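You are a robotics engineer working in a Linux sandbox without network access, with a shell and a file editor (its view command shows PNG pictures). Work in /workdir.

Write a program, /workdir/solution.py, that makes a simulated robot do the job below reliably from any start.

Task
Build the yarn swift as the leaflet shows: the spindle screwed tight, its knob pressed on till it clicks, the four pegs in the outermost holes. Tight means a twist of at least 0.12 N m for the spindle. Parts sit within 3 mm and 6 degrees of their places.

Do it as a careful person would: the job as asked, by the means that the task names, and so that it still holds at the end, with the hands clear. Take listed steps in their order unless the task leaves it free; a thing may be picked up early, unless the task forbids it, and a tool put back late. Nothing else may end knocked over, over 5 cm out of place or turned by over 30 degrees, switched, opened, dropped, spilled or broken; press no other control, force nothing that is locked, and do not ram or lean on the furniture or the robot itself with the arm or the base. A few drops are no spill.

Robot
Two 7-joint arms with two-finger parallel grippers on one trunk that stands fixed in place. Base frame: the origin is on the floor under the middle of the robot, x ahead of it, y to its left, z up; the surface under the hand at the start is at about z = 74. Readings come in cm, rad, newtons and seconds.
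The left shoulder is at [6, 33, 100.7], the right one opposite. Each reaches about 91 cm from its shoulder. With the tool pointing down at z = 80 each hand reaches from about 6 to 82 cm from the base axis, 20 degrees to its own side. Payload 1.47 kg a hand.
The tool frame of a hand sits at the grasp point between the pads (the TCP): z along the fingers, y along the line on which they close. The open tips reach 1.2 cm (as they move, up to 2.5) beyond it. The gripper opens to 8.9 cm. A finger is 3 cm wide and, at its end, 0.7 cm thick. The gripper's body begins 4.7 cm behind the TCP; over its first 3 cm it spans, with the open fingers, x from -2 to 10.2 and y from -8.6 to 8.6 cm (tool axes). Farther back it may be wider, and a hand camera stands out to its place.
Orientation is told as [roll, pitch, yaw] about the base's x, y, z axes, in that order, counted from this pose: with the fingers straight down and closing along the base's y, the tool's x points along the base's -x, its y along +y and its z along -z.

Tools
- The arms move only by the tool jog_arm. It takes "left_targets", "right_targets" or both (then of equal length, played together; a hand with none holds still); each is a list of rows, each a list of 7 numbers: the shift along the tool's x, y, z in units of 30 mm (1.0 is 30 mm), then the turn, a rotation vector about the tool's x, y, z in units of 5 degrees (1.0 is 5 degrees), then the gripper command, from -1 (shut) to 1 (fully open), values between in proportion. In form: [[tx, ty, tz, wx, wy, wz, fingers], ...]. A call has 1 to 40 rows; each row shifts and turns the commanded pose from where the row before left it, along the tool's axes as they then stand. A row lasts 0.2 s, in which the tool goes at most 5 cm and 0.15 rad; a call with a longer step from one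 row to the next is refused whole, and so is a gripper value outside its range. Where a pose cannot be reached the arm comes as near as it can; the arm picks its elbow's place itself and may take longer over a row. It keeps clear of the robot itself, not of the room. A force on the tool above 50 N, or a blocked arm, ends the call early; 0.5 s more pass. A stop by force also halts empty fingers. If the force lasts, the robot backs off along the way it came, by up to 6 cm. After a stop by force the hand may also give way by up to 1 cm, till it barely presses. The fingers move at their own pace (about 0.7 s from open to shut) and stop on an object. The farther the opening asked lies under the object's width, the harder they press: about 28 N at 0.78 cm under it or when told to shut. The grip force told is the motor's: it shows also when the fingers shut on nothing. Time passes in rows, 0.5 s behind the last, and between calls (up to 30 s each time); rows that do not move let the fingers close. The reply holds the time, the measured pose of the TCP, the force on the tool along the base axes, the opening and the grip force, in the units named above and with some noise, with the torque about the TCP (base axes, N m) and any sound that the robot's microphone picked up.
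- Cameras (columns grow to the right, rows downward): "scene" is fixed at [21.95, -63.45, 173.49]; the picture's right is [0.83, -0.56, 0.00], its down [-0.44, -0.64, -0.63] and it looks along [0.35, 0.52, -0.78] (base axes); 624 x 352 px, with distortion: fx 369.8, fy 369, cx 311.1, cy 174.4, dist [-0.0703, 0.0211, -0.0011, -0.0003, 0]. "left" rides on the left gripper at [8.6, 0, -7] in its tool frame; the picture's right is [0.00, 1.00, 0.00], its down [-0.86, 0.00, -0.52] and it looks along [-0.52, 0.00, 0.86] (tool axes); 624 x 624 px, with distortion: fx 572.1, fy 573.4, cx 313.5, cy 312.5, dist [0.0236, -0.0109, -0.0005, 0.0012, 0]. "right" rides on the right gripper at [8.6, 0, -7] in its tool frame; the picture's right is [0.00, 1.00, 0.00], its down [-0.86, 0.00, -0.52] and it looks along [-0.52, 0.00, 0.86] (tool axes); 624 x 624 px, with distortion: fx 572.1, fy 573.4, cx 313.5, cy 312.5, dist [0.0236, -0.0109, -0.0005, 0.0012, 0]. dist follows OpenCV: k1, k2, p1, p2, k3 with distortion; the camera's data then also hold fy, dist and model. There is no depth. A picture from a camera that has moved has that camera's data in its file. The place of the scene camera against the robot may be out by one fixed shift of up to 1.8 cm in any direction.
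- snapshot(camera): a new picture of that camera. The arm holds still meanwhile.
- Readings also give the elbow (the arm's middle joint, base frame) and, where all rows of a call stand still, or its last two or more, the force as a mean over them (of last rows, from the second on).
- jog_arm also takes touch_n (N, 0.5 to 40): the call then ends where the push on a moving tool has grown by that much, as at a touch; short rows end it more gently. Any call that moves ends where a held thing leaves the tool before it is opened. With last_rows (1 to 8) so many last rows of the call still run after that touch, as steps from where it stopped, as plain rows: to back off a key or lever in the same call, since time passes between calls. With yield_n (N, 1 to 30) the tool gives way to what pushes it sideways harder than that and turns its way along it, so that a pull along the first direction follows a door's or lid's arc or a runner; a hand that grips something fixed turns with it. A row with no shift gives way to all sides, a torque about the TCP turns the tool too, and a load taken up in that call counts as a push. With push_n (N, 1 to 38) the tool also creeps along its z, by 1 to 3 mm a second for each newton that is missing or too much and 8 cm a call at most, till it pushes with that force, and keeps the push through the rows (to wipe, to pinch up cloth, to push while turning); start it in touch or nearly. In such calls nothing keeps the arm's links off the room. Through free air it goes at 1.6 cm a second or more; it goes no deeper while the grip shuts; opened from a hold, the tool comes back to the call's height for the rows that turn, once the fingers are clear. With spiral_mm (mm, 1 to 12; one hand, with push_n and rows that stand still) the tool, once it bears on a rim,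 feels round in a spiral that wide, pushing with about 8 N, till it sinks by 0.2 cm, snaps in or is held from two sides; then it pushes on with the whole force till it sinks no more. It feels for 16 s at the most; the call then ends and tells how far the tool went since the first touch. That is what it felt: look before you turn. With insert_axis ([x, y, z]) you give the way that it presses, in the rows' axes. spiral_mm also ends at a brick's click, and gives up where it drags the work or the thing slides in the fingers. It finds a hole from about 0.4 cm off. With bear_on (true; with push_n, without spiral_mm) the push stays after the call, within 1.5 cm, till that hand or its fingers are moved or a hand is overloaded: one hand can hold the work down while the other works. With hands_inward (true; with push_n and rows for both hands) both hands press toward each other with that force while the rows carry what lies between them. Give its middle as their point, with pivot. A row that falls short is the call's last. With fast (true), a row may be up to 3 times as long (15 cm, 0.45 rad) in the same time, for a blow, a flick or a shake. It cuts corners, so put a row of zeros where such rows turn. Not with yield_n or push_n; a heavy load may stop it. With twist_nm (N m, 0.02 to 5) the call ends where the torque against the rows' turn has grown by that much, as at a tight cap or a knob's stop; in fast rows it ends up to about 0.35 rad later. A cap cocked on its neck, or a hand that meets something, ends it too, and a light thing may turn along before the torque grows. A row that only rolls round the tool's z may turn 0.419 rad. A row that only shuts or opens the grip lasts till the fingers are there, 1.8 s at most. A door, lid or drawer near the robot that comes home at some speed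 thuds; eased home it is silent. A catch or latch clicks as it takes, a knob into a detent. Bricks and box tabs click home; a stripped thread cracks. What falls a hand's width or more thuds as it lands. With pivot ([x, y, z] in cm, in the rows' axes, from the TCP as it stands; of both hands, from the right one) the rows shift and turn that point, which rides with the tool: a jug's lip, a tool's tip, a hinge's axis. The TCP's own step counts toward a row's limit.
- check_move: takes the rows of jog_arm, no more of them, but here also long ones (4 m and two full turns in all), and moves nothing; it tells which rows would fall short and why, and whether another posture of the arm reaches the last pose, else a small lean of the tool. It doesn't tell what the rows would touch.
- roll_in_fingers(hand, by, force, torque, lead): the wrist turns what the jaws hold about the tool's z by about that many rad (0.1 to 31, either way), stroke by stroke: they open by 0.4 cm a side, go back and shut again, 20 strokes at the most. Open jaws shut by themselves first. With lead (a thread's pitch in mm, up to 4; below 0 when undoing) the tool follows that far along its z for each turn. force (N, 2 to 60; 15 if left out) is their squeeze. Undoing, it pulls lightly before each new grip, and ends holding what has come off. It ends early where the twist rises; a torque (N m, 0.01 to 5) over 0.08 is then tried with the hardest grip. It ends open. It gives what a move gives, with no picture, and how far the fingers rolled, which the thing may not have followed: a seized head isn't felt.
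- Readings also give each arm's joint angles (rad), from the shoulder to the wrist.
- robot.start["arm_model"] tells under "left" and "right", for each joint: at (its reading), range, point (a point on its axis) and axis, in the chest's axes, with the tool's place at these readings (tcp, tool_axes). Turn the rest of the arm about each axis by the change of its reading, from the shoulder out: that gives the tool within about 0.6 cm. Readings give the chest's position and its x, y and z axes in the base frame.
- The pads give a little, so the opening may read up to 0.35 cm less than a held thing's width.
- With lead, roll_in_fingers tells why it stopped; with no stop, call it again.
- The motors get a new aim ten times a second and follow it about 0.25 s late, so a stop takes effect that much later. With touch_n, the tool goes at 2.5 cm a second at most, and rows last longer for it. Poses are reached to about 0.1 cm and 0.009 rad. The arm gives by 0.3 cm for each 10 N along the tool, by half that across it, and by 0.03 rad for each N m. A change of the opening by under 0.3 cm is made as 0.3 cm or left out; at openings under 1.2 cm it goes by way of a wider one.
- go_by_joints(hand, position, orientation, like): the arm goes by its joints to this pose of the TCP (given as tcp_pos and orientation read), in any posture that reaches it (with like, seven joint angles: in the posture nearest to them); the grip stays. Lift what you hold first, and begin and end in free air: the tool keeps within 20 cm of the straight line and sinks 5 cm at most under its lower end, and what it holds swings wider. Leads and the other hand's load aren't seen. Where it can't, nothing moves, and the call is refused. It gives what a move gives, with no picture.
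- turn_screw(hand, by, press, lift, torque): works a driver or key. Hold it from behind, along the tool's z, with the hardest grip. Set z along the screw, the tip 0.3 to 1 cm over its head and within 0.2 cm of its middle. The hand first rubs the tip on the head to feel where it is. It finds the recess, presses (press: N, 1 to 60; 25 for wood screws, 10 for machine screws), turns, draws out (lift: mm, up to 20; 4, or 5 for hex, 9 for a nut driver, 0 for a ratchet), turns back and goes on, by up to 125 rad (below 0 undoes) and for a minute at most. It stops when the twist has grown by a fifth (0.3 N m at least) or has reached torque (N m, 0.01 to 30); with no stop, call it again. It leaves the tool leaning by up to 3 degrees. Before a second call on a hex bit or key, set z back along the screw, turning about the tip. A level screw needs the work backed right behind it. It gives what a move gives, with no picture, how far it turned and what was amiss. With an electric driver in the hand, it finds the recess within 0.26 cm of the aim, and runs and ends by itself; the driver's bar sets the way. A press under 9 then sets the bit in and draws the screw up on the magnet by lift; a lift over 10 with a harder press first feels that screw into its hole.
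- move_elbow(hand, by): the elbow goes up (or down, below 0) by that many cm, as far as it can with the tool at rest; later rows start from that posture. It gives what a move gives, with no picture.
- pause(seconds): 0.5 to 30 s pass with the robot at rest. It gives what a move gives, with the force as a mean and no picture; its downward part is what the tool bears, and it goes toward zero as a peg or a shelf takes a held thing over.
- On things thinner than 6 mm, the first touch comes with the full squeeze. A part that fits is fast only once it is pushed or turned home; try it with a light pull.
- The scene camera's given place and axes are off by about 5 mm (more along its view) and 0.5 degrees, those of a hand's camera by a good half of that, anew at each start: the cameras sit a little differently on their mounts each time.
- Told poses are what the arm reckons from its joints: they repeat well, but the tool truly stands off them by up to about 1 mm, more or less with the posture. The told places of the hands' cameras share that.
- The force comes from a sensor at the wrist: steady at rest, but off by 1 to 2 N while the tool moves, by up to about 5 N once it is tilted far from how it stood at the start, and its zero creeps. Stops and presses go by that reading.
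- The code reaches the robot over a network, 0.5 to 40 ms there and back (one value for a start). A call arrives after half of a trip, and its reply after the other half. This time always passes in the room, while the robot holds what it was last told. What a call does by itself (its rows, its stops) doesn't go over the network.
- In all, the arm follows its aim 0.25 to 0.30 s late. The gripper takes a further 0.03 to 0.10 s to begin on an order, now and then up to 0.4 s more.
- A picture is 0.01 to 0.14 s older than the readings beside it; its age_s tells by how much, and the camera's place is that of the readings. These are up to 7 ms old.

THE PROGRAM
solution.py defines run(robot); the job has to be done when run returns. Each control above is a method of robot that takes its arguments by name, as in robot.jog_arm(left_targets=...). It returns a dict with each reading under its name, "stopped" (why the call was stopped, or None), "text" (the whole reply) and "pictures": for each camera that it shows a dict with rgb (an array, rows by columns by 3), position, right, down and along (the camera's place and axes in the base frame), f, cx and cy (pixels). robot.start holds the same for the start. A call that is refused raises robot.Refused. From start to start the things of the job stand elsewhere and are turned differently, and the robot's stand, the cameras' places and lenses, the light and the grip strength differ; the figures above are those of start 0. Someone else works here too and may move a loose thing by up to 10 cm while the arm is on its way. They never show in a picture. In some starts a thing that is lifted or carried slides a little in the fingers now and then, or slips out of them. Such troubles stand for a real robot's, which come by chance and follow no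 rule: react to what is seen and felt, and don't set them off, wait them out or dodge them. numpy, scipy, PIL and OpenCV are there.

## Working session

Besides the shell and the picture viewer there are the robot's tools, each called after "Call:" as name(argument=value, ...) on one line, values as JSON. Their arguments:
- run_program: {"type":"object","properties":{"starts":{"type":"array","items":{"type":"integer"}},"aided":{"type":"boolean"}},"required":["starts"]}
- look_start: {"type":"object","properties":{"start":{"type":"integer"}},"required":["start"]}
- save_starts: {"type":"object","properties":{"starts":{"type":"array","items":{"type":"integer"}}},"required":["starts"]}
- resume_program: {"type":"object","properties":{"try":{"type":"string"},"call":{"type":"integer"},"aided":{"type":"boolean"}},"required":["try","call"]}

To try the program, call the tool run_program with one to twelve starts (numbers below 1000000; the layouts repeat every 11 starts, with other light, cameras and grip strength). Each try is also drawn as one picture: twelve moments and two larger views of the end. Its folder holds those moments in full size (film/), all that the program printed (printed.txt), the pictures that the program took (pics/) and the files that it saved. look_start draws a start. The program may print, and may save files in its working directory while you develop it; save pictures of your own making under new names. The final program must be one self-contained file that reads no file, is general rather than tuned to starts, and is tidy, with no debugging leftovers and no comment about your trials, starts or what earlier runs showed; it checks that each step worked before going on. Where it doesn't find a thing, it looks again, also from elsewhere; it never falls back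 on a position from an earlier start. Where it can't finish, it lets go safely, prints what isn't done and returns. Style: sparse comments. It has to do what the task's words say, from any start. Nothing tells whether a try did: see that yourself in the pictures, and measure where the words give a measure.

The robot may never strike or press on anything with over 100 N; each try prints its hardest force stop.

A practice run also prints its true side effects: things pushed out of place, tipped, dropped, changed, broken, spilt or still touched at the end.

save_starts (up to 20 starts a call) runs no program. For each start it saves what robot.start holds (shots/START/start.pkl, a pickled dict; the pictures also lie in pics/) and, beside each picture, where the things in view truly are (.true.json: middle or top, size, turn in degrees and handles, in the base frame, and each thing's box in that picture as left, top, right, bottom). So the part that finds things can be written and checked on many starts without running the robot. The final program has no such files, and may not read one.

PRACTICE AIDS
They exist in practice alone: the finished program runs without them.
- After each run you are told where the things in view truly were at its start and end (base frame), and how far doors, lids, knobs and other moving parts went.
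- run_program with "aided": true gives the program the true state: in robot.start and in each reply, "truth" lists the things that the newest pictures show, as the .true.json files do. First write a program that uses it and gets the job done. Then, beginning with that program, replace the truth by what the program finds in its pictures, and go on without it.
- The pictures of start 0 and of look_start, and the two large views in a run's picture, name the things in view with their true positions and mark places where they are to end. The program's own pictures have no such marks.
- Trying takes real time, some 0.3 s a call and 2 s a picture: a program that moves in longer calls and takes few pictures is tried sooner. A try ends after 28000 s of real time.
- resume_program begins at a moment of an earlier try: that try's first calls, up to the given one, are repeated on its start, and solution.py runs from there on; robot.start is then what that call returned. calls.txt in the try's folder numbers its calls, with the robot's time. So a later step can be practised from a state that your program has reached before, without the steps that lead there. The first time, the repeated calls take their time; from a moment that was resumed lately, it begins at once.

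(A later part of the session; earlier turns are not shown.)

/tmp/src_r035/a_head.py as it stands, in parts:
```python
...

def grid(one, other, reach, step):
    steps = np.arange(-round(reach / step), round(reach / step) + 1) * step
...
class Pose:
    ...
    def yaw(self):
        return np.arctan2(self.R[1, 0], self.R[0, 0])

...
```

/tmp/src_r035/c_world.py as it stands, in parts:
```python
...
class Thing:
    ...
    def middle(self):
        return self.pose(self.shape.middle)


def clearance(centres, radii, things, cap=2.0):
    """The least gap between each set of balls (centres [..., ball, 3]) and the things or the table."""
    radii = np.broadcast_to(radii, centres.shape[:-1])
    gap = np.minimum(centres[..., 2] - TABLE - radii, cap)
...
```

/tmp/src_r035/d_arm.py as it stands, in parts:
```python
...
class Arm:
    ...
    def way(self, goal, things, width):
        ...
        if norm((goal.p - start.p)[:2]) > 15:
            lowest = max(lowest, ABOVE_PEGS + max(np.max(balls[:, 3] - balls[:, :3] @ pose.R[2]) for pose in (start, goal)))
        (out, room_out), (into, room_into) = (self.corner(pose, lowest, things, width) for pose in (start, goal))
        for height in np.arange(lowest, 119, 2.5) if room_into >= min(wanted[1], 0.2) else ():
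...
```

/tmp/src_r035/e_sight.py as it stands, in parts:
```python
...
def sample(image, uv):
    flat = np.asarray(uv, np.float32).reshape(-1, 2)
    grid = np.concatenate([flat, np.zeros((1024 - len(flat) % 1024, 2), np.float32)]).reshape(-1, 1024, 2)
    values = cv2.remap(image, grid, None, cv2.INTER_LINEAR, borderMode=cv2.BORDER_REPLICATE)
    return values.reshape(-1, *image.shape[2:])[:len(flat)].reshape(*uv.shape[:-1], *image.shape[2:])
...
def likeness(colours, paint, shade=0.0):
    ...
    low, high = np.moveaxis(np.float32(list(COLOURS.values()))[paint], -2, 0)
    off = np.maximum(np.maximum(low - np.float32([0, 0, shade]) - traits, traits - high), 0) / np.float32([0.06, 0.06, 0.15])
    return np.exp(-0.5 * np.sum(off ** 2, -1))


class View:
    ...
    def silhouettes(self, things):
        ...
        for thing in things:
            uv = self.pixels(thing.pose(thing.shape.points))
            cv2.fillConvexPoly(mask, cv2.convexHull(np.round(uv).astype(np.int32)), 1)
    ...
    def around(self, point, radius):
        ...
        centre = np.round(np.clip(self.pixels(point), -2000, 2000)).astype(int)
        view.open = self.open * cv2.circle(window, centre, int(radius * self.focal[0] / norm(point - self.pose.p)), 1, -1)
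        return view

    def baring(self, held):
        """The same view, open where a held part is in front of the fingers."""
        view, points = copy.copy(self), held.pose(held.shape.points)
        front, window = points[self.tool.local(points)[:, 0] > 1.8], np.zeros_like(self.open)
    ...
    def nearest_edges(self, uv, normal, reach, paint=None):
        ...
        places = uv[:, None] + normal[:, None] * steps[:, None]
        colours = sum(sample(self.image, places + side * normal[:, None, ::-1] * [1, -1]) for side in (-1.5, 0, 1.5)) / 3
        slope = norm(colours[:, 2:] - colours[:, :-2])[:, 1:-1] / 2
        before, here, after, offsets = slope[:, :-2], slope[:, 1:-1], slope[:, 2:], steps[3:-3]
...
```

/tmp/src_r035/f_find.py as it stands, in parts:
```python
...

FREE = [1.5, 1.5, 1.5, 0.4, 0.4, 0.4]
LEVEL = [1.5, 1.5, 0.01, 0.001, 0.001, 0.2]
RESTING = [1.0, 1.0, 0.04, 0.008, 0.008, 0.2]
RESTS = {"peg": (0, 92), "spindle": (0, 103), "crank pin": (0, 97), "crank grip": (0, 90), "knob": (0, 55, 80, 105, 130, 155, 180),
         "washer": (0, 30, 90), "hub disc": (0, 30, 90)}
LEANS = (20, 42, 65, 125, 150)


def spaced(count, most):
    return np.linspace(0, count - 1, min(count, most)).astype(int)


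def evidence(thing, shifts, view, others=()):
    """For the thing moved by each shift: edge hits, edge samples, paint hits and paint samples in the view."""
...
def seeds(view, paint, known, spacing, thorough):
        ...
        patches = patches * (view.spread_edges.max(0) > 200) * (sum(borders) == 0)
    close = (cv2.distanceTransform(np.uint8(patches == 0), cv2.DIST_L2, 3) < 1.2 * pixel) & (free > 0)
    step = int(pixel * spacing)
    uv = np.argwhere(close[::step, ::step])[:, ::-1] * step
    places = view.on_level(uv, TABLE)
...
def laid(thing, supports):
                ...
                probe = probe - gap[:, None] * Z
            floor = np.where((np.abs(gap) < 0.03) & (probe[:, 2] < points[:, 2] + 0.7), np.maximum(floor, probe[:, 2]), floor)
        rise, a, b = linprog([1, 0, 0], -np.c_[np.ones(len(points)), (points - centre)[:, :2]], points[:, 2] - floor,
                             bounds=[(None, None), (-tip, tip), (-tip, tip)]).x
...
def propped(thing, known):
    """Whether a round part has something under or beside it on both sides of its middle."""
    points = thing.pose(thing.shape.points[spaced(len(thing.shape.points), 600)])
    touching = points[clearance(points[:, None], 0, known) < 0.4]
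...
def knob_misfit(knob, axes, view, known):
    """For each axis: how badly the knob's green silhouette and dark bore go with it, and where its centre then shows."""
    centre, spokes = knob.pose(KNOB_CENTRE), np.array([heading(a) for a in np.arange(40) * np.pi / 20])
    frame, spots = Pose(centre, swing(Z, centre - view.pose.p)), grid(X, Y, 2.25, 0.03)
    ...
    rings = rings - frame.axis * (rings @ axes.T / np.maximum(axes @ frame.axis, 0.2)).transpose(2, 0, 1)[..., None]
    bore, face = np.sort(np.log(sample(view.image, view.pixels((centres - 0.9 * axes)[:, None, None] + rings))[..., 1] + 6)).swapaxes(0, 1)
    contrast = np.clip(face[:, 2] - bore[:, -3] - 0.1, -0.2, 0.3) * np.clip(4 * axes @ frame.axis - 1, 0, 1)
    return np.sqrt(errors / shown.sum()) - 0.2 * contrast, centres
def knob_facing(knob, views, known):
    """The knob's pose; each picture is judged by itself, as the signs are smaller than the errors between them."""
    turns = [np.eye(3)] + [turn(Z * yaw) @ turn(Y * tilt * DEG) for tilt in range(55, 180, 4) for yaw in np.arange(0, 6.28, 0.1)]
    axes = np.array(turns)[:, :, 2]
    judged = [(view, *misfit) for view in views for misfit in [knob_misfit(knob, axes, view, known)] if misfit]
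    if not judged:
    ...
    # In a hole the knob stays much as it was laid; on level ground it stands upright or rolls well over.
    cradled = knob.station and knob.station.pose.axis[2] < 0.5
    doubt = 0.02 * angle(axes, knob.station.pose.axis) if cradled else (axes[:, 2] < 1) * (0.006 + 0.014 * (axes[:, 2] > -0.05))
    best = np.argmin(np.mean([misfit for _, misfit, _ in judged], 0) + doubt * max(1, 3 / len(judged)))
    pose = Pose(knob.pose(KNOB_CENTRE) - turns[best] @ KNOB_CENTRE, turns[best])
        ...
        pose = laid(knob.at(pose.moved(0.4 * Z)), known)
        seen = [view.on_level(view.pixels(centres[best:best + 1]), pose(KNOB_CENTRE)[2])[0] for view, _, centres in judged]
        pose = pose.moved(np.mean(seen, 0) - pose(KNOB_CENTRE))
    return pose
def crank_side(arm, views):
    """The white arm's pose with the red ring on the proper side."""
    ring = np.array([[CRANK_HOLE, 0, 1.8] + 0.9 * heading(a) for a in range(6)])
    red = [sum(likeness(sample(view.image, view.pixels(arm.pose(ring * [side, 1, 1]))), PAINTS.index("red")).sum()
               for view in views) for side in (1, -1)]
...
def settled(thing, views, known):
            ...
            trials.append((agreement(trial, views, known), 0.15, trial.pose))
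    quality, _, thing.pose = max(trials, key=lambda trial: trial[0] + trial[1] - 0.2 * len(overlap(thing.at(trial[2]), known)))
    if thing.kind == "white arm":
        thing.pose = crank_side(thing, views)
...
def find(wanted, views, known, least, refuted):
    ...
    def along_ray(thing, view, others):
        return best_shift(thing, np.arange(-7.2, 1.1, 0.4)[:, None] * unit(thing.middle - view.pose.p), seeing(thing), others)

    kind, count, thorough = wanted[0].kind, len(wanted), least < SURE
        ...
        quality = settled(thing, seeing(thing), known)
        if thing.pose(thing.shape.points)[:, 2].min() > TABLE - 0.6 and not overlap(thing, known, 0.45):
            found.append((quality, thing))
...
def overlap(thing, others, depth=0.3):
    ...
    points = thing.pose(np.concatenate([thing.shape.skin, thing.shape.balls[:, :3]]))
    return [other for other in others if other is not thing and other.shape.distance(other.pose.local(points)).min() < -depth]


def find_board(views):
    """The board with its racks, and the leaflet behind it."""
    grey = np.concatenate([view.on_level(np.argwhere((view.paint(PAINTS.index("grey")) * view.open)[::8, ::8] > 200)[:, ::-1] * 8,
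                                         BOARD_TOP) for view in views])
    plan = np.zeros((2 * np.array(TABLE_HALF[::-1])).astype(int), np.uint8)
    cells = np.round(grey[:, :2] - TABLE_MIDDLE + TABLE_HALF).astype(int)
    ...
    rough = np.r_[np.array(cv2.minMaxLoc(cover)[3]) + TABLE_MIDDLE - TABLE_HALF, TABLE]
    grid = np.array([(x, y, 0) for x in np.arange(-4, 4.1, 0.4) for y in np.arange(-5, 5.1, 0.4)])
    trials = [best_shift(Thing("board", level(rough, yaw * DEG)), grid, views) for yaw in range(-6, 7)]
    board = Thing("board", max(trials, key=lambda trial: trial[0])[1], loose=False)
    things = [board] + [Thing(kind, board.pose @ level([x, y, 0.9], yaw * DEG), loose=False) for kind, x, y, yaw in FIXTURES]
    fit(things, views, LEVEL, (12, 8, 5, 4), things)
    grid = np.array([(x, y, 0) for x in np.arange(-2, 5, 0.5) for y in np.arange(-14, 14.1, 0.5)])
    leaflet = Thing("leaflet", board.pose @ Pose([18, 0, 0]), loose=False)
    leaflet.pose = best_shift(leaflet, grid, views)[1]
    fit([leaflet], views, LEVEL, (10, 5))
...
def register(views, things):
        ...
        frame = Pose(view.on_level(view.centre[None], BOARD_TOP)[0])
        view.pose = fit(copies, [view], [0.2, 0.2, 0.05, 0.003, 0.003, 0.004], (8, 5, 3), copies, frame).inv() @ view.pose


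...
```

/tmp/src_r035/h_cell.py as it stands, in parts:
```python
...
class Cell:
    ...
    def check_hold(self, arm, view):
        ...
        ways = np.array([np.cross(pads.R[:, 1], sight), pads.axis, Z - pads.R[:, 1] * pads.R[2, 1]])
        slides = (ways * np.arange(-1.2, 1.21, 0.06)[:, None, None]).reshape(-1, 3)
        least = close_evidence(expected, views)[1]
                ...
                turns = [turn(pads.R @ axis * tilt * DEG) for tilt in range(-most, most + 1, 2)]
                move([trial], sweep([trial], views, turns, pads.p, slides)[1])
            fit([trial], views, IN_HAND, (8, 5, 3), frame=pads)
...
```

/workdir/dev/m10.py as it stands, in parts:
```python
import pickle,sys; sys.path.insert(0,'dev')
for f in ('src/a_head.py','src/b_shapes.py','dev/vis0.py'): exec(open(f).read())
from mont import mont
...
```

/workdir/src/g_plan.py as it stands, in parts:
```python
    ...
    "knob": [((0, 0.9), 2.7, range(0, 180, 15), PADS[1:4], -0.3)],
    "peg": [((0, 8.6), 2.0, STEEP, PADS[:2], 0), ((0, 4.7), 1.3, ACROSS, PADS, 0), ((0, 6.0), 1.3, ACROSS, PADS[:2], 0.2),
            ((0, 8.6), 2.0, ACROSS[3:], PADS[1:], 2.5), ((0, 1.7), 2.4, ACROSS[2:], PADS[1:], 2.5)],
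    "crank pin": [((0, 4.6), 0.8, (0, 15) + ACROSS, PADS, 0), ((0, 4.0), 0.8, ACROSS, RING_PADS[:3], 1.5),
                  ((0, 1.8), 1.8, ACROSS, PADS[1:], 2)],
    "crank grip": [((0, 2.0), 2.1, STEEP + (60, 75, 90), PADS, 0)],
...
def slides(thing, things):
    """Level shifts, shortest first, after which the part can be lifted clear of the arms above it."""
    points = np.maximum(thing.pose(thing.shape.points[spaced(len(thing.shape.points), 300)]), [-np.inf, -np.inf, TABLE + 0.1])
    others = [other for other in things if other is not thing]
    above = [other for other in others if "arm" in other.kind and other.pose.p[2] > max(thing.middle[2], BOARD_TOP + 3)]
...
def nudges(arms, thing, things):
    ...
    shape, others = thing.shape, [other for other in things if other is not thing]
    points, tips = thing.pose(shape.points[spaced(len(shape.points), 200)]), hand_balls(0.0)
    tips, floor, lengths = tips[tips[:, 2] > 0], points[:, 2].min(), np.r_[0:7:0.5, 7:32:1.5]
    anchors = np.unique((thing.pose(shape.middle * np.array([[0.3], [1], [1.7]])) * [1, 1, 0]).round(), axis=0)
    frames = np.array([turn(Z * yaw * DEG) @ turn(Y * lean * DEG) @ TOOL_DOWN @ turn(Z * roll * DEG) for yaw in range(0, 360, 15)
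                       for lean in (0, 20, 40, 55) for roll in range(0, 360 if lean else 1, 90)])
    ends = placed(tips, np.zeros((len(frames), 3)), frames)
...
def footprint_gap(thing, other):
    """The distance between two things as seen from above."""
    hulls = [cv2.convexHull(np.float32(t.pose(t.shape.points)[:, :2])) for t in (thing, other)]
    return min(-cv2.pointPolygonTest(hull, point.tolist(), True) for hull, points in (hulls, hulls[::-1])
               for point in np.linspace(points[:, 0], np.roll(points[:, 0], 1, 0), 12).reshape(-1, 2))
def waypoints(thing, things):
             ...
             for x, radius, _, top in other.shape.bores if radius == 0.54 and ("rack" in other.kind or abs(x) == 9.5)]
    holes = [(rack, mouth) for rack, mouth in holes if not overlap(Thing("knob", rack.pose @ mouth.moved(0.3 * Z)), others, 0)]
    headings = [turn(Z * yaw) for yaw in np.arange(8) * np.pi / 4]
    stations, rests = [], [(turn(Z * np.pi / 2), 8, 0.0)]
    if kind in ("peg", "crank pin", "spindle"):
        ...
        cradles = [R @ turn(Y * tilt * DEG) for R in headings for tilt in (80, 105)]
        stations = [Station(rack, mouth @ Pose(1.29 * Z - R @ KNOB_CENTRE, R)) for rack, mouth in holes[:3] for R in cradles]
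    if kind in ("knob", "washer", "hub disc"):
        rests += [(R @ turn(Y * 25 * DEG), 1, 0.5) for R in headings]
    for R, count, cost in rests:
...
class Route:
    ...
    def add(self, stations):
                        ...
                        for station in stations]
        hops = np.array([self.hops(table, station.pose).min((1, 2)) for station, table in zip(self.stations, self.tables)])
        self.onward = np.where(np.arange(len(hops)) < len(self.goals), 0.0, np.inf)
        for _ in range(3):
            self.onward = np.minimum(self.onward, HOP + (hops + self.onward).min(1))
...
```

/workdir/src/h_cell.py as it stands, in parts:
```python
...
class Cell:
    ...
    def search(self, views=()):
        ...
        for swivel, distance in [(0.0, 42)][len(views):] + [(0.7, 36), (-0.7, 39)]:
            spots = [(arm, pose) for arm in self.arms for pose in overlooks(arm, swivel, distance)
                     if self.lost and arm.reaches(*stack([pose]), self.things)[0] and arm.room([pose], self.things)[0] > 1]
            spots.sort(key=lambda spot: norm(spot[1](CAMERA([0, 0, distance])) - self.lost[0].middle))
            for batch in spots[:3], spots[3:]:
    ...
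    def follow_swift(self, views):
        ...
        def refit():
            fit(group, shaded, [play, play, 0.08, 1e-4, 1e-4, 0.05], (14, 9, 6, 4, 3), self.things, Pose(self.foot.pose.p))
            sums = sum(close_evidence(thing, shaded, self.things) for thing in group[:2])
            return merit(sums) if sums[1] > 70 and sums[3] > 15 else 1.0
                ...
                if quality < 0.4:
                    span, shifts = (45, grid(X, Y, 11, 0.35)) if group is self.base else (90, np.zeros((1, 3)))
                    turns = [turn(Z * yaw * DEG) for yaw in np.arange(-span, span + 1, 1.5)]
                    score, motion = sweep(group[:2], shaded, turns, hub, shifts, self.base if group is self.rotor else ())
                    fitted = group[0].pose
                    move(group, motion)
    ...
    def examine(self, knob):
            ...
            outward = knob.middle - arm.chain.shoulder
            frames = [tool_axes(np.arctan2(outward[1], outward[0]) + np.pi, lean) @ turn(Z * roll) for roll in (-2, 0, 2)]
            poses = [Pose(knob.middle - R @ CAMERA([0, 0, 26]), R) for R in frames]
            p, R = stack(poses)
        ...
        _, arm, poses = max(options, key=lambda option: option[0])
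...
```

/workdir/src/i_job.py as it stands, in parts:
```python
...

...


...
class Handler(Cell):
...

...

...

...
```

```bash
cd /workdir && cp -r src /tmp/src_r039 && cat > /tmp/tidy1.py <<'EOF'
import sys; sys.path.insert(0,'/tmp')
from p import patch
patch('d_arm.py',[
("""            lowest = max(lowest, ABOVE_PEGS + max(np.max(balls[:, 3] - balls[:, :3] @ pose.R[2]) for pose in (start, goal)))
""","""            hanging = max(np.max(balls[:, 3] - balls[:, :3] @ pose.R[2]) for pose in (start, goal))
            lowest = max(lowest, ABOVE_PEGS + hanging)
"""),
])
patch('e_sight.py',[
("""    grid = np.concatenate([flat, np.zeros((1024 - len(flat) % 1024, 2), np.float32)]).reshape(-1, 1024, 2)
    values = cv2.remap(image, grid, None,""","""    padded = np.concatenate([flat, np.zeros((1024 - len(flat) % 1024, 2), np.float32)]).reshape(-1, 1024, 2)
    values = cv2.remap(image, padded, None,"""),
("""    off = np.maximum(np.maximum(low - np.float32([0, 0, shade]) - traits, traits - high), 0) / np.float32([0.06, 0.06, 0.15])
    return np.exp(-0.5 * np.sum(off ** 2, -1))
""","""    off = np.maximum(np.maximum(low - np.float32([0, 0, shade]) - traits, traits - high), 0)
    return np.exp(-0.5 * np.sum((off / np.float32([0.06, 0.06, 0.15])) ** 2, -1))
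"""),
("""        view.open = self.open * cv2.circle(window, centre, int(radius * self.focal[0] / norm(point - self.pose.p)), 1, -1)
""","""        cv2.circle(window, centre, int(radius * self.focal[0] / norm(point - self.pose.p)), 1, -1)
        view.open = self.open * window
"""),
("""        colours = sum(sample(self.image, places + side * normal[:, None, ::-1] * [1, -1]) for side in (-1.5, 0, 1.5)) / 3
""","""        tangent = normal[:, None, ::-1] * [1, -1]
        colours = sum(sample(self.image, places + side * tangent) for side in (-1.5, 0, 1.5)) / 3
"""),
])
patch('f_find.py',[
("""RESTS = {"peg": (0, 92), "spindle": (0, 103), "crank pin": (0, 97), "crank grip": (0, 90), "knob": (0, 55, 80, 105, 130, 155, 180),
         "washer": (0, 30, 90), "hub disc": (0, 30, 90)}
""","""# The tilts, in degrees, at which round parts come to rest on level ground, and against something.
RESTS = {"peg": (0, 92), "spindle": (0, 103), "crank pin": (0, 97), "crank grip": (0, 90), "washer": (0, 30, 90),
         "hub disc": (0, 30, 90), "knob": (0, 55, 80, 105, 130, 155, 180)}
"""),
("""FREE = [1.5,""","""# Slacks for a fit: along x, y, z (cm) and about them (rad).
FREE = [1.5,"""),
("""            floor = np.where((np.abs(gap) < 0.03) & (probe[:, 2] < points[:, 2] + 0.7), np.maximum(floor, probe[:, 2]), floor)
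""","""            landed = (np.abs(gap) < 0.03) & (probe[:, 2] < points[:, 2] + 0.7)
            floor = np.where(landed, np.maximum(floor, probe[:, 2]), floor)
"""),
('''    """For each axis: how badly the knob's green silhouette and dark bore go with it, and where its centre then shows."""
''','''    """For each axis: how badly the knob's silhouette and dark bore go with it, and where its centre then shows."""
'''),
("""    bore, face = np.sort(np.log(sample(view.image, view.pixels((centres - 0.9 * axes)[:, None, None] + rings))[..., 1] + 6)).swapaxes(0, 1)
""","""    colours = sample(view.image, view.pixels((centres - 0.9 * axes)[:, None, None] + rings))
    bore, face = np.sort(np.log(colours[..., 1] + 6)).swapaxes(0, 1)
"""),
("""    turns = [np.eye(3)] + [turn(Z * yaw) @ turn(Y * tilt * DEG) for tilt in range(55, 180, 4) for yaw in np.arange(0, 6.28, 0.1)]
""","""    turns = [np.eye(3)] + [turn(Z * yaw) @ turn(Y * tilt * DEG)
                           for tilt in range(55, 180, 4) for yaw in np.arange(0, 6.28, 0.1)]
"""),
("""    cradled = knob.station and knob.station.pose.axis[2] < 0.5
    doubt = 0.02 * angle(axes, knob.station.pose.axis) if cradled else (axes[:, 2] < 1) * (0.006 + 0.014 * (axes[:, 2] > -0.05))
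""","""    if knob.station and knob.station.pose.axis[2] < 0.5:
        doubt = 0.02 * angle(axes, knob.station.pose.axis)
    else:
        doubt = (axes[:, 2] < 1) * (0.006 + 0.014 * (axes[:, 2] > -0.05))
"""),
("""        seen = [view.on_level(view.pixels(centres[best:best + 1]), pose(KNOB_CENTRE)[2])[0] for view, _, centres in judged]
""","""        height = pose(KNOB_CENTRE)[2]
        seen = [view.on_level(view.pixels(centres[best:best + 1]), height)[0] for view, _, centres in judged]
"""),
("""    quality, _, thing.pose = max(trials, key=lambda trial: trial[0] + trial[1] - 0.2 * len(overlap(thing.at(trial[2]), known)))
""","""    scores = [quality + bonus - 0.2 * len(overlap(thing.at(pose), known)) for quality, bonus, pose in trials]
    quality, _, thing.pose = trials[np.argmax(scores)]
"""),
("""        return best_shift(thing, np.arange(-7.2, 1.1, 0.4)[:, None] * unit(thing.middle - view.pose.p), seeing(thing), others)
""","""        shifts = np.arange(-7.2, 1.1, 0.4)[:, None] * unit(thing.middle - view.pose.p)
        return best_shift(thing, shifts, seeing(thing), others)
"""),
("""    return [other for other in others if other is not thing and other.shape.distance(other.pose.local(points)).min() < -depth]
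""","""    return [other for other in others
            if other is not thing and other.shape.distance(other.pose.local(points)).min() < -depth]
"""),
("""    grey = np.concatenate([view.on_level(np.argwhere((view.paint(PAINTS.index("grey")) * view.open)[::8, ::8] > 200)[:, ::-1] * 8,
                                         BOARD_TOP) for view in views])
""","""    masks = [(view.paint(PAINTS.index("grey")) * view.open)[::8, ::8] > 200 for view in views]
    grey = np.concatenate([view.on_level(np.argwhere(mask)[:, ::-1] * 8, BOARD_TOP) for view, mask in zip(views, masks)])
"""),
("""    grid = np.array([(x, y, 0) for x in np.arange(-4, 4.1, 0.4) for y in np.arange(-5, 5.1, 0.4)])
    trials = [best_shift(Thing("board", level(rough, yaw * DEG)), grid, views) for yaw in range(-6, 7)]
""","""    shifts = np.array([(x, y, 0) for x in np.arange(-4, 4.1, 0.4) for y in np.arange(-5, 5.1, 0.4)])
    trials = [best_shift(Thing("board", level(rough, yaw * DEG)), shifts, views) for yaw in range(-6, 7)]
"""),
("""    things = [board] + [Thing(kind, board.pose @ level([x, y, 0.9], yaw * DEG), loose=False) for kind, x, y, yaw in FIXTURES]
""","""    things = [board] + [Thing(kind, board.pose @ level([x, y, 0.9], yaw * DEG), loose=False)
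                        for kind, x, y, yaw in FIXTURES]
"""),
("""    grid = np.array([(x, y, 0) for x in np.arange(-2, 5, 0.5)""","""    shifts = np.array([(x, y, 0) for x in np.arange(-2, 5, 0.5)"""),
("""best_shift(leaflet, grid, views)""","""best_shift(leaflet, shifts, views)"""),
("""        view.pose = fit(copies, [view], [0.2, 0.2, 0.05, 0.003, 0.003, 0.004], (8, 5, 3), copies, frame).inv() @ view.pose
""","""        error = fit(copies, [view], [0.2, 0.2, 0.05, 0.003, 0.003, 0.004], (8, 5, 3), copies, frame)
        view.pose = error.inv() @ view.pose
"""),
])
patch('g_plan.py',[
("""    "peg": [((0, 8.6), 2.0, STEEP, PADS[:2], 0), ((0, 4.7), 1.3, ACROSS, PADS, 0), ((0, 6.0), 1.3, ACROSS, PADS[:2], 0.2),
            ((0, 8.6), 2.0, ACROSS[3:], PADS[1:], 2.5), ((0, 1.7), 2.4, ACROSS[2:], PADS[1:], 2.5)],
""","""    "peg": [((0, 8.6), 2.0, STEEP, PADS[:2], 0), ((0, 4.7), 1.3, ACROSS, PADS, 0),
            ((0, 6.0), 1.3, ACROSS, PADS[:2], 0.2), ((0, 8.6), 2.0, ACROSS[3:], PADS[1:], 2.5),
            ((0, 1.7), 2.4, ACROSS[2:], PADS[1:], 2.5)],
"""),
("""    points = np.maximum(thing.pose(thing.shape.points[spaced(len(thing.shape.points), 300)]), [-np.inf, -np.inf, TABLE + 0.1])
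""","""    points = np.maximum(thing.points(300), [-np.inf, -np.inf, TABLE + 0.1])
"""),
("""    points, tips = thing.pose(shape.points[spaced(len(shape.points), 200)]), hand_balls(0.0)
""","""    points, tips = thing.points(200), hand_balls(0.0)
"""),
("""    frames = np.array([turn(Z * yaw * DEG) @ turn(Y * lean * DEG) @ TOOL_DOWN @ turn(Z * roll * DEG) for yaw in range(0, 360, 15)
                       for lean""","""    frames = np.array([tool_axes(yaw * DEG, lean * DEG) @ turn(Z * roll * DEG) for yaw in range(0, 360, 15)
                       for lean"""),
("""    hulls = [cv2.convexHull(np.float32(t.pose(t.shape.points)[:, :2])) for t in (thing, other)]
""","""    hulls = [cv2.convexHull(np.float32(one.points()[:, :2])) for one in (thing, other)]
"""),
("""    holes = [(rack, mouth) for rack, mouth in holes if not overlap(Thing("knob", rack.pose @ mouth.moved(0.3 * Z)), others, 0)]
""","""    holes = [(rack, mouth) for rack, mouth in holes
             if not overlap(Thing("knob", rack.pose @ mouth.moved(0.3 * Z)), others, 0)]
"""),
("""        stations = [Station(rack, mouth @ Pose(1.29 * Z - R @ KNOB_CENTRE, R)) for rack, mouth in holes[:3] for R in cradles]
""","""        stations = [Station(rack, mouth @ Pose(1.29 * Z - R @ KNOB_CENTRE, R))
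                    for rack, mouth in holes[:3] for R in cradles]
"""),
("""        hops = np.array([self.hops(table, station.pose).min((1, 2)) for station, table in zip(self.stations, self.tables)])
""","""        hops = np.array([self.hops(table, station.pose).min((1, 2))
                         for station, table in zip(self.stations, self.tables)])
"""),
])
patch('a_head.py',[
("""def grid(one, other""","""def spaced(count, most):
    return np.linspace(0, count - 1, min(count, most)).astype(int)


def grid(one, other"""),
])
patch('c_world.py',[
("""        return self.pose(self.shape.middle)
""","""        return self.pose(self.shape.middle)

    def points(self, most=None):
        points = self.shape.points
        return self.pose(points[spaced(len(points), most)] if most else points)
"""),
])
patch('e_sight.py',[
("""self.pixels(thing.pose(thing.shape.points))""","""self.pixels(thing.points())"""),
("""copy.copy(self), held.pose(held.shape.points)""","""copy.copy(self), held.points()"""),
])
patch('f_find.py',[
("""def spaced(count, most):
    return np.linspace(0, count - 1, min(count, most)).astype(int)


""",""),
("""thing.pose(thing.shape.points[spaced(len(thing.shape.points), 600)])""","""thing.points(600)"""),
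("""thing.pose(thing.shape.points)[:, 2].min() > TABLE""","""thing.points()[:, 2].min() > TABLE"""),
])
patch('h_cell.py',[
("""            spots = [(arm, pose) for arm in self.arms for pose in overlooks(arm, swivel, distance)
                     if self.lost and arm.reaches(*stack([pose]), self.things)[0] and arm.room([pose], self.things)[0] > 1]
""","""            spots = [(arm, pose) for arm in self.arms for pose in overlooks(arm, swivel, distance) if self.lost
                     and arm.reaches(*stack([pose]), self.things)[0] and arm.room([pose], self.things)[0] > 1]
"""),
("""            fit(group, shaded, [play, play, 0.08, 1e-4, 1e-4, 0.05], (14, 9, 6, 4, 3), self.things, Pose(self.foot.pose.p))
""","""            slack = [play, play, 0.08, 1e-4, 1e-4, 0.05]
            fit(group, shaded, slack, (14, 9, 6, 4, 3), self.things, Pose(self.foot.pose.p))
"""),
("""                    span, shifts = (45, grid(X, Y, 11, 0.35)) if group is self.base else (90, np.zeros((1, 3)))
                    turns = [turn(Z * yaw * DEG) for yaw in np.arange(-span, span + 1, 1.5)]
                    score, motion = sweep(group[:2], shaded, turns, hub, shifts, self.base if group is self.rotor else ())
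""","""                    span, reach, others = (45, 11, ()) if group is self.base else (90, 0, self.base)
                    turns = [turn(Z * yaw * DEG) for yaw in np.arange(-span, span + 1, 1.5)]
                    score, motion = sweep(group[:2], shaded, turns, hub, grid(X, Y, reach, 0.35), others)
"""),
("""            frames = [tool_axes(np.arctan2(outward[1], outward[0]) + np.pi, lean) @ turn(Z * roll) for roll in (-2, 0, 2)]
""","""            frames = [tool_axes(bearing(outward) + np.pi, lean) @ turn(Z * roll) for roll in (-2, 0, 2)]
"""),
("""            good = np.isfinite(strain(arm, p, R)) & arm.reaches(p, R, self.things) & (arm.room(poses, self.things, OPEN) > 1)
""","""            good = np.isfinite(strain(arm, p, R)) & arm.reaches(p, R, self.things)
            good &= arm.room(poses, self.things, OPEN) > 1
"""),
])
patch('a_head.py',[
("""def spaced(count""","""def bearing(way):
    return np.arctan2(way[1], way[0])


def spaced(count"""),
("""        return np.arctan2(self.R[1, 0], self.R[0, 0])""","""        return bearing(self.R[:, 0])"""),
])
patch('i_job.py',[
("""PROBES = [np.zeros(3)] + [radius * heading(i * np.pi / 3 + 3.5 * radius) for radius in (0.17, 0.32) for i in (0, 2, 4, 1, 3, 5)]
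""","""PROBES = [np.zeros(3)] + [radius * heading(i * np.pi / 3 + 3.5 * radius)
                          for radius in (0.17, 0.32) for i in (0, 2, 4, 1, 3, 5)]
"""),
("""        corners = [arm.pose.moved(shift) for shift in (0 * Z, 0.45 * Z, 0.45 * Z + route.slide, route.slide + max(entry + 2.5, 5) * Z)]
""","""        shifts = 0 * Z, 0.45 * Z, 0.45 * Z + route.slide, route.slide + max(entry + 2.5, 5) * Z
        corners = [arm.pose.moved(shift) for shift in shifts]
"""),
("""            if push[2] > 1.4 + (left < 0.6) * norm(push[:2]):
                return False
""","""            if push[2] > 1.4 + (left < 0.6) * norm(push[:2]):
                if left < 0.65:
                    arm.run([arm.pose.moved(0.12 * Z)], still=3)
                return left < 0.65
"""),
("""thing.pose(thing.shape.points)[:, 2].max() > ghost.pose(ghost.shape.points)[:, 2].min() - 0.3]""","""thing.points()[:, 2].max() > ghost.points()[:, 2].min() - 0.3]"""),
("""            by = wrap(np.arctan2(away[1], away[0]) - self.rotor[0].pose.yaw - np.pi / 4, np.pi / 2) if self.rotor else 0
""","""            by = wrap(bearing(away) - self.rotor[0].pose.yaw - np.pi / 4, np.pi / 2) if self.rotor else 0
"""),
("""            return option[0] + sum(2 for tool, slide in self.nudged if norm(tool.p - option[2].p) < 4 and slide @ option[3] > 0)
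""","""            cost, _, tool, slide = option
            return cost + sum(2 for tried, way in self.nudged if norm(tried.p - tool.p) < 4 and way @ slide > 0)
"""),
("""        arm.follow([start.turned(turn(Z * yaw), hub) for yaw in np.linspace(0, by, int(abs(by) / 0.03) + 3)], touch_n=10)
""","""        arc = [start.turned(turn(Z * yaw), hub) for yaw in np.linspace(0, by, int(abs(by) / 0.03) + 3)]
        arm.follow(arc, touch_n=10)
"""),
("""            thing.station, thing.pose = place, level(place.pose.p, thing.pose.yaw) if thing.kind == "blue arm" else place.pose
""","""            thing.station = place
            thing.pose = level(place.pose.p, thing.pose.yaw) if thing.kind == "blue arm" else place.pose
"""),
("""np.arctan2(*(self.foot.pose.p - arm.chain.shoulder)[1::-1])""","""bearing(self.foot.pose.p - arm.chain.shoulder)"""),
])
EOF
python3 /tmp/tidy1.py && awk 'length>120 {print FILENAME": "FNR": "length": "$0}' src/*.py; cat dev/lib.py; head -30 dev/t24.py; head -30 dev/t10.py
```

```text
src/f_find.py: 289: 121:     grey = np.concatenate([view.on_level(np.argwhere(mask)[:, ::-1] * 8, BOARD_TOP) for view, mask in zip(views, masks)])
import glob,pickle,sys,time,os
for _f in sorted(glob.glob('/workdir/src/*.py')): exec(compile(open(_f).read(),_f,'exec'))
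np.set_printoptions(precision=2,suppress=True,linewidth=170)
def load(s):
    log=pickle.load(open(f'/workdir/data/sv/{s}.pkl','rb'))
    for l in log: l['pic']['rgb']=cv2.imdecode(l['pic']['rgb'],1); l['tool']=Pose(*l['tool'])
    return log
NAMES={'cross foot':'cross foot','glide washer':'washer','blue swift arm':'blue arm','white swift arm':'white arm','hub disc':'hub disc','skein peg':'peg','crank pin':'crank pin','crank grip':'crank grip','spindle':'spindle','spindle knob':'knob','swift foot':'foot','swift work board':'board','swift leaflet':'leaflet'}
def truth_of(log):
    T={}
    for l in log:
        for t in l['truth'] or []: T[t['name'],tuple(t['centre'])]=t
    return list(T.values())
def draw(view,things,s=1,box=None):
    im=np.ascontiguousarray(np.clip(view.image[...,::-1],0,255).astype(np.uint8)); x0=y0=0
    if box is not None: x0,y0,w,h=box; im=im[y0:y0+h,x0:x0+w]
    im=cv2.resize(im,None,fx=s,fy=s,interpolation=cv2.INTER_CUBIC)
    for t in things:
        i,sil,uv,n=view.outline(t,things)
        for u,k in zip(uv,sil): cv2.circle(im,tuple(np.round(((u-[x0,y0]+.5)*s-.5)*16).astype(int)),12,(0,255,0) if k else (0,0,255),-1,cv2.LINE_AA,4)
    return im
def tile(ims,cols):
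    ims=list(ims)+[ims[0]*0]*(-len(ims)%cols)
    return np.vstack([np.hstack(ims[i:i+cols]) for i in range(0,len(ims),cols)])
exec(open('dev/t4.py').read().split("if __name__")[0])
for s in map(int,sys.argv[1:]):
    log=load(s); T=truth_of(log); t0=time.time(); V=views_of(s,log)
    known=find_board(V); register(V,known); out=f'{s}:'
    for kind in dict.fromkeys(PARTS):
        n=PARTS.count(kind); F=find([Thing(kind,Pose([62,0,74]))]*n,V,known,SURE,[]); known+=F
        if len(F)<n: out+=f' MISSING {kind}'
        for f in F:
            t=min([t for t in T if NAMES[t['name']]==kind],key=lambda t:norm(t['centre']-f.middle)); e=norm(t['centre']-f.middle); tilt=angle(f.pose.axis,Z)/DEG
            if kind=='knob' or e>.35 or abs(tilt-t['tilt'])>5: out+=f" {kind} q{agreement(f,V,known):.2f} e{e:.2f} t{tilt:.0f}/{t['tilt']}"
    print(out,f'{time.time()-t0:.0f}s',flush=True)
exec(open('/workdir/dev/maps.py').read().split("if __name__")[0]); exec(open('/workdir/dev/model1.py').read())
class C: reading={'chest position':[0,0,100.71],'chest axes':np.eye(3).tolist(),'arm_model':MODEL}
arms=[Arm(C,n) for n in('left','right')]
for k in HOLDS: print(k,len(grips_of(k).poses),end='; ')
print()
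def show(tool): 
    return f"lean{angle(tool.axis,-Z)/DEG:.0f}{'u' if tool.R[2,0]>0 else 'd'}"
def bring(thing,goals,W):
    out=''
    t0=time.time(); r=Route(arms,thing,goals,W)
    for hop in range(6):
        m=r.first_move()
        if m is None: out+=' NO PLAN'; break
        arm,tool,g,st=m; G=r.grips
        dst=Stances([arm],thing,Grips([G.poses[g]],[G.widths[g]],[0]),st.pose,st.entry,W)
        out+=f" [{r.cost:.1f} {arm.name[0]} w{G.widths[g]} c{G.costs[g]:.1f} {show(tool)}>{show(dst.tool(0,0))}"+("" if st in goals else f" {st.support.kind} t{angle(st.pose.axis,Z)/DEG:.0f}")+"]"
        thing.pose,thing.entry=st.pose,st.entry
        if thing.kind=='knob' and st.pose.axis[2]>.8: thing.pose=Pose(st.pose.p*[1,1,0]+74*Z) if st not in goals else st.pose
        if st in goals: break
    if m is None: thing.pose=goals[0].pose
    return out+f' {time.time()-t0:.0f}s', r
for s in map(int,sys.argv[1:]):
    W=world(s); get=lambda k:next(t for t in W if t.kind==k); foot=get('foot')
    if np.sin(foot.pose.yaw)>0: foot.pose=foot.pose@level([0,0,0],np.pi)
    print('--- layout',s%11,'y0 %.0f'%foot.pose.p[1])
    steps=[('cross foot',Station(foot,level([0,0,0],np.pi/2),2.4)),('spindle',Station(foot,Pose([0,0,1.15]),1.25)),('washer',Station(foot,Pose([0,0,3.7]),4.4)),
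      ('blue arm',Station(foot,level([0,0,4.5],np.pi/4),3.6)),('white arm',Station(foot,level([0,0,4.5],-np.pi/4),3.6)),('hub disc',Station(foot,Pose([0,0,6.3]),1.8)),('knob',Station(foot,Pose([0,0,7.3]),0.8))]
    b,w=get('blue arm'),get('white arm')
    steps+=[('peg',Station(a,Pose([x,0,.3]),1.5,rocks=True)) for a,x in((w,-15.5),(w,15.5),(b,15.5),(b,-15.5))]+[('crank pin',Station(w,Pose([6,0,.3]),1.5,rocks=True)),('crank grip',Station(w,Pose([6,0,2.4]),4.1,rocks=True))]
    done=[foot]
```

```bash
cd /workdir && cat > /tmp/tidy2.py <<'EOF'
import sys; sys.path.insert(0,'/tmp')
from p import patch
patch('f_find.py',[
("""    masks = [(view.paint(PAINTS.index("grey")) * view.open)[::8, ::8] > 200 for view in views]
    grey = np.concatenate([view.on_level(np.argwhere(mask)[:, ::-1] * 8, BOARD_TOP) for view, mask in zip(views, masks)])
""","""    spots = [np.argwhere((view.paint(PAINTS.index("grey")) * view.open)[::8, ::8] > 200)[:, ::-1] * 8 for view in views]
    grey = np.concatenate([view.on_level(uv, BOARD_TOP) for view, uv in zip(views, spots)])
"""),
])
EOF
python3 /tmp/tidy2.py; awk 'length>120 {print FILENAME": "FNR": "length": "$0}' src/*.py
cat > dev/lint.py <<'EOF'
import ast,builtins,symtable,re,sys
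s=open('/workdir/solution.py').read(); t=symtable.symtable(s,'solution.py','exec')
top={x.get_name() for x in t.get_symbols() if x.is_assigned() or x.is_imported() or x.is_namespace()}
def walk(tb,path):
    for x in tb.get_symbols():
        n=x.get_name()
        if x.is_global() and x.is_referenced() and n not in top and not hasattr(builtins,n): print('UNDEFINED',n,path)
        if tb.get_type()=='function' and x.is_local() and n in top and n!='run': print('shadow',n,path)
        if tb.get_type()=='function' and x.is_local() and not x.is_referenced() and n not in('_','self','.0') and not any(n in [y.get_name() for y in c.get_symbols() if y.is_free()] for c in tb.get_children()): print('unused local',n,path)
    for c in tb.get_children(): walk(c,path+'.'+c.get_name())
walk(t,'')
for n in sorted(top|{f.name for f in ast.walk(ast.parse(s)) if isinstance(f,ast.FunctionDef)}|set(re.findall(r'self\.(\w+)',s))):
    if len(re.findall(r'\b'+n+r'\b',s))<2 and not n.startswith('__'): print('unused',n)
EOF
python3 dev/build.py && python3 dev/lint.py
(OMP_NUM_THREADS=1 python3 dev/t24.py 11 15 > /tmp/t24.txt 2>&1 &) ; OMP_NUM_THREADS=1 timeout 500 python3 dev/t10.py 13 | cut -c1-200; cat /tmp/t24.txt
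```

```text
2317 lines
shadow i .Solid.along
shadow i .Solid.hides
shadow i .Lathe.__init__
shadow i .Prism.__init__
shadow side .Prism.__init__
shadow x .Prism.__init__
shadow radius .Prism.__init__
shadow y .Prism.__init__.lift
shadow side .Prism.distance
shadow x .Prism.distance
shadow radius .Prism.distance
shadow x .lap_bar
shadow radius .dome
unused local radius .dome
unused local centre .dome
shadow y .hand_balls
unused local hinge .hand_balls
unused local knuckle .hand_balls
shadow x .hand_balls
shadow i .line
unused local points .Chain.link_balls
unused local grip .Arm.rows
shadow i .Arm.follow
shadow radius .disc
shadow radius .View.__init__
shadow radius .View.around
unused local strength .View.spread_edges
unused local direction .View.spread_edges
shadow i .View.spread_edges
shadow side .View.nearest_edges.genexpr
shadow y .FingerEdges.__init__
unused local y .FingerEdges.__init__
unused local z .FingerEdges.__init__
shadow side .FingerEdges.__init__
unused local eye .FingerEdges.contour
unused local thorough .seeds
shadow close .seeds
unused local height .knob_facing
unused local views .crank_side
shadow ring .crank_side
shadow side .crank_side
unused local kind .find
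unused local thing .find.seeing
unused local depth .overlap
unused local points .overlap
unused local rough .find_board
shadow x .find_board
shadow y .find_board
shadow x .grips_of
shadow side .grips_of
shadow i .slides
unused local posture .efforts
shadow i .nudges
shadow i .nudges.genexpr
unused local board .waypoints
unused local depth .waypoints
unused local cradles .waypoints
unused local cost .waypoints
unused local offset .waypoints
shadow x .waypoints
shadow radius .waypoints
shadow y .waypoints
shadow x .overlook
shadow y .overlook
unused local arm .overlooks
unused local swivel .overlooks
unused local distance .overlooks
shadow x .overlooks
shadow y .overlooks
unused local thing .showing
unused local others .showing
unused local taken .Cell.free
unused local things .Cell.but
unused local kind .Cell.seek
unused local swivel .Cell.search
shadow slides .Cell.check_hold
unused local axis .Cell.check_hold
shadow side .Cell.beside
shadow x .Cell.overview
unused local x .Cell.overview
shadow y .Cell.overview
unused local y .Cell.overview
unused local lift .Handler.refuge
unused local ghost .Handler.in_the_way
unused local margin .Handler.in_the_way
shadow side .Builder.__init__
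unused local step .Builder.tighten.stroke
shadow i .Builder.tighten.stroke
shadow i .Builder.tighten.genexpr
cross foot 160; blue arm 168; washer 55; hub disc 55; spindle 186; knob 69; peg 226; crank pin 210; crank grip 78; white arm 168; 
--- layout 2 y0 -3
spindle    t104  [9.3 l w1.4 c0.8 lean6u>lean7u board t103] [3.9 r w1.4 c1.5 lean53u>lean50d] 6s
peg        t 92  [9.6 r w1.3 c0.8 lean38u>lean38u board t92] [3.1 l w1.3 c0.8 lean62u>lean30d] 11s
```

```bash
cd /workdir && cat > /tmp/tidy3.py <<'EOF'
import sys; sys.path.insert(0,'/tmp')
from p import patch
patch('f_find.py',[
("""    close = (cv2.distanceTransform""","""    near = (cv2.distanceTransform"""),
("""np.argwhere(close[::step""","""np.argwhere(near[::step"""),
("""    ring = np.array([[CRANK_HOLE""","""    mark = np.array([[CRANK_HOLE"""),
("""arm.pose(ring * [side""","""arm.pose(mark * [side"""),
])
patch('h_cell.py',[
("""        slides = (ways * np""","""        shifts = (ways * np"""),
("""turns, pads.p, slides)[1])""","""turns, pads.p, shifts)[1])"""),
])
EOF
python3 /tmp/tidy3.py; python3 dev/build.py && python3 dev/lint.py | grep -v -E "shadow (i|x|y|side|radius) |unused local"; sleep 45; cat /tmp/t24.txt; grep -n "def lib\|Thing(" dev/wrap.py | head; grep -n "\.points\b" src/*.py | grep -v "shape\.points\|self\.points" 
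```

```text
2317 lines
11: knob q0.66 e0.05 t143/143 40s
15: knob q0.83 e0.06 t0/0 40s
src/e_sight.py:82:            uv = self.pixels(thing.points())
src/e_sight.py:96:        view, points = copy.copy(self), held.points()
src/f_find.py:136:    points = thing.points(600)
src/f_find.py:261:        if thing.points()[:, 2].min() > TABLE - 0.6 and not overlap(thing, known, 0.45):
src/g_plan.py:82:    points = np.maximum(thing.points(300), [-np.inf, -np.inf, TABLE + 0.1])
src/g_plan.py:161:    points, tips = thing.points(200), hand_balls(0.0)
src/g_plan.py:210:    hulls = [cv2.convexHull(np.float32(one.points()[:, :2])) for one in (thing, other)]
src/i_job.py:228:                thing.points()[:, 2].max() > ghost.points()[:, 2].min() - 0.3]
```

```bash
cd /workdir && python3 dev/build.py wrap && cp -r src /tmp/src_r040
```

```text
2405 lines
```

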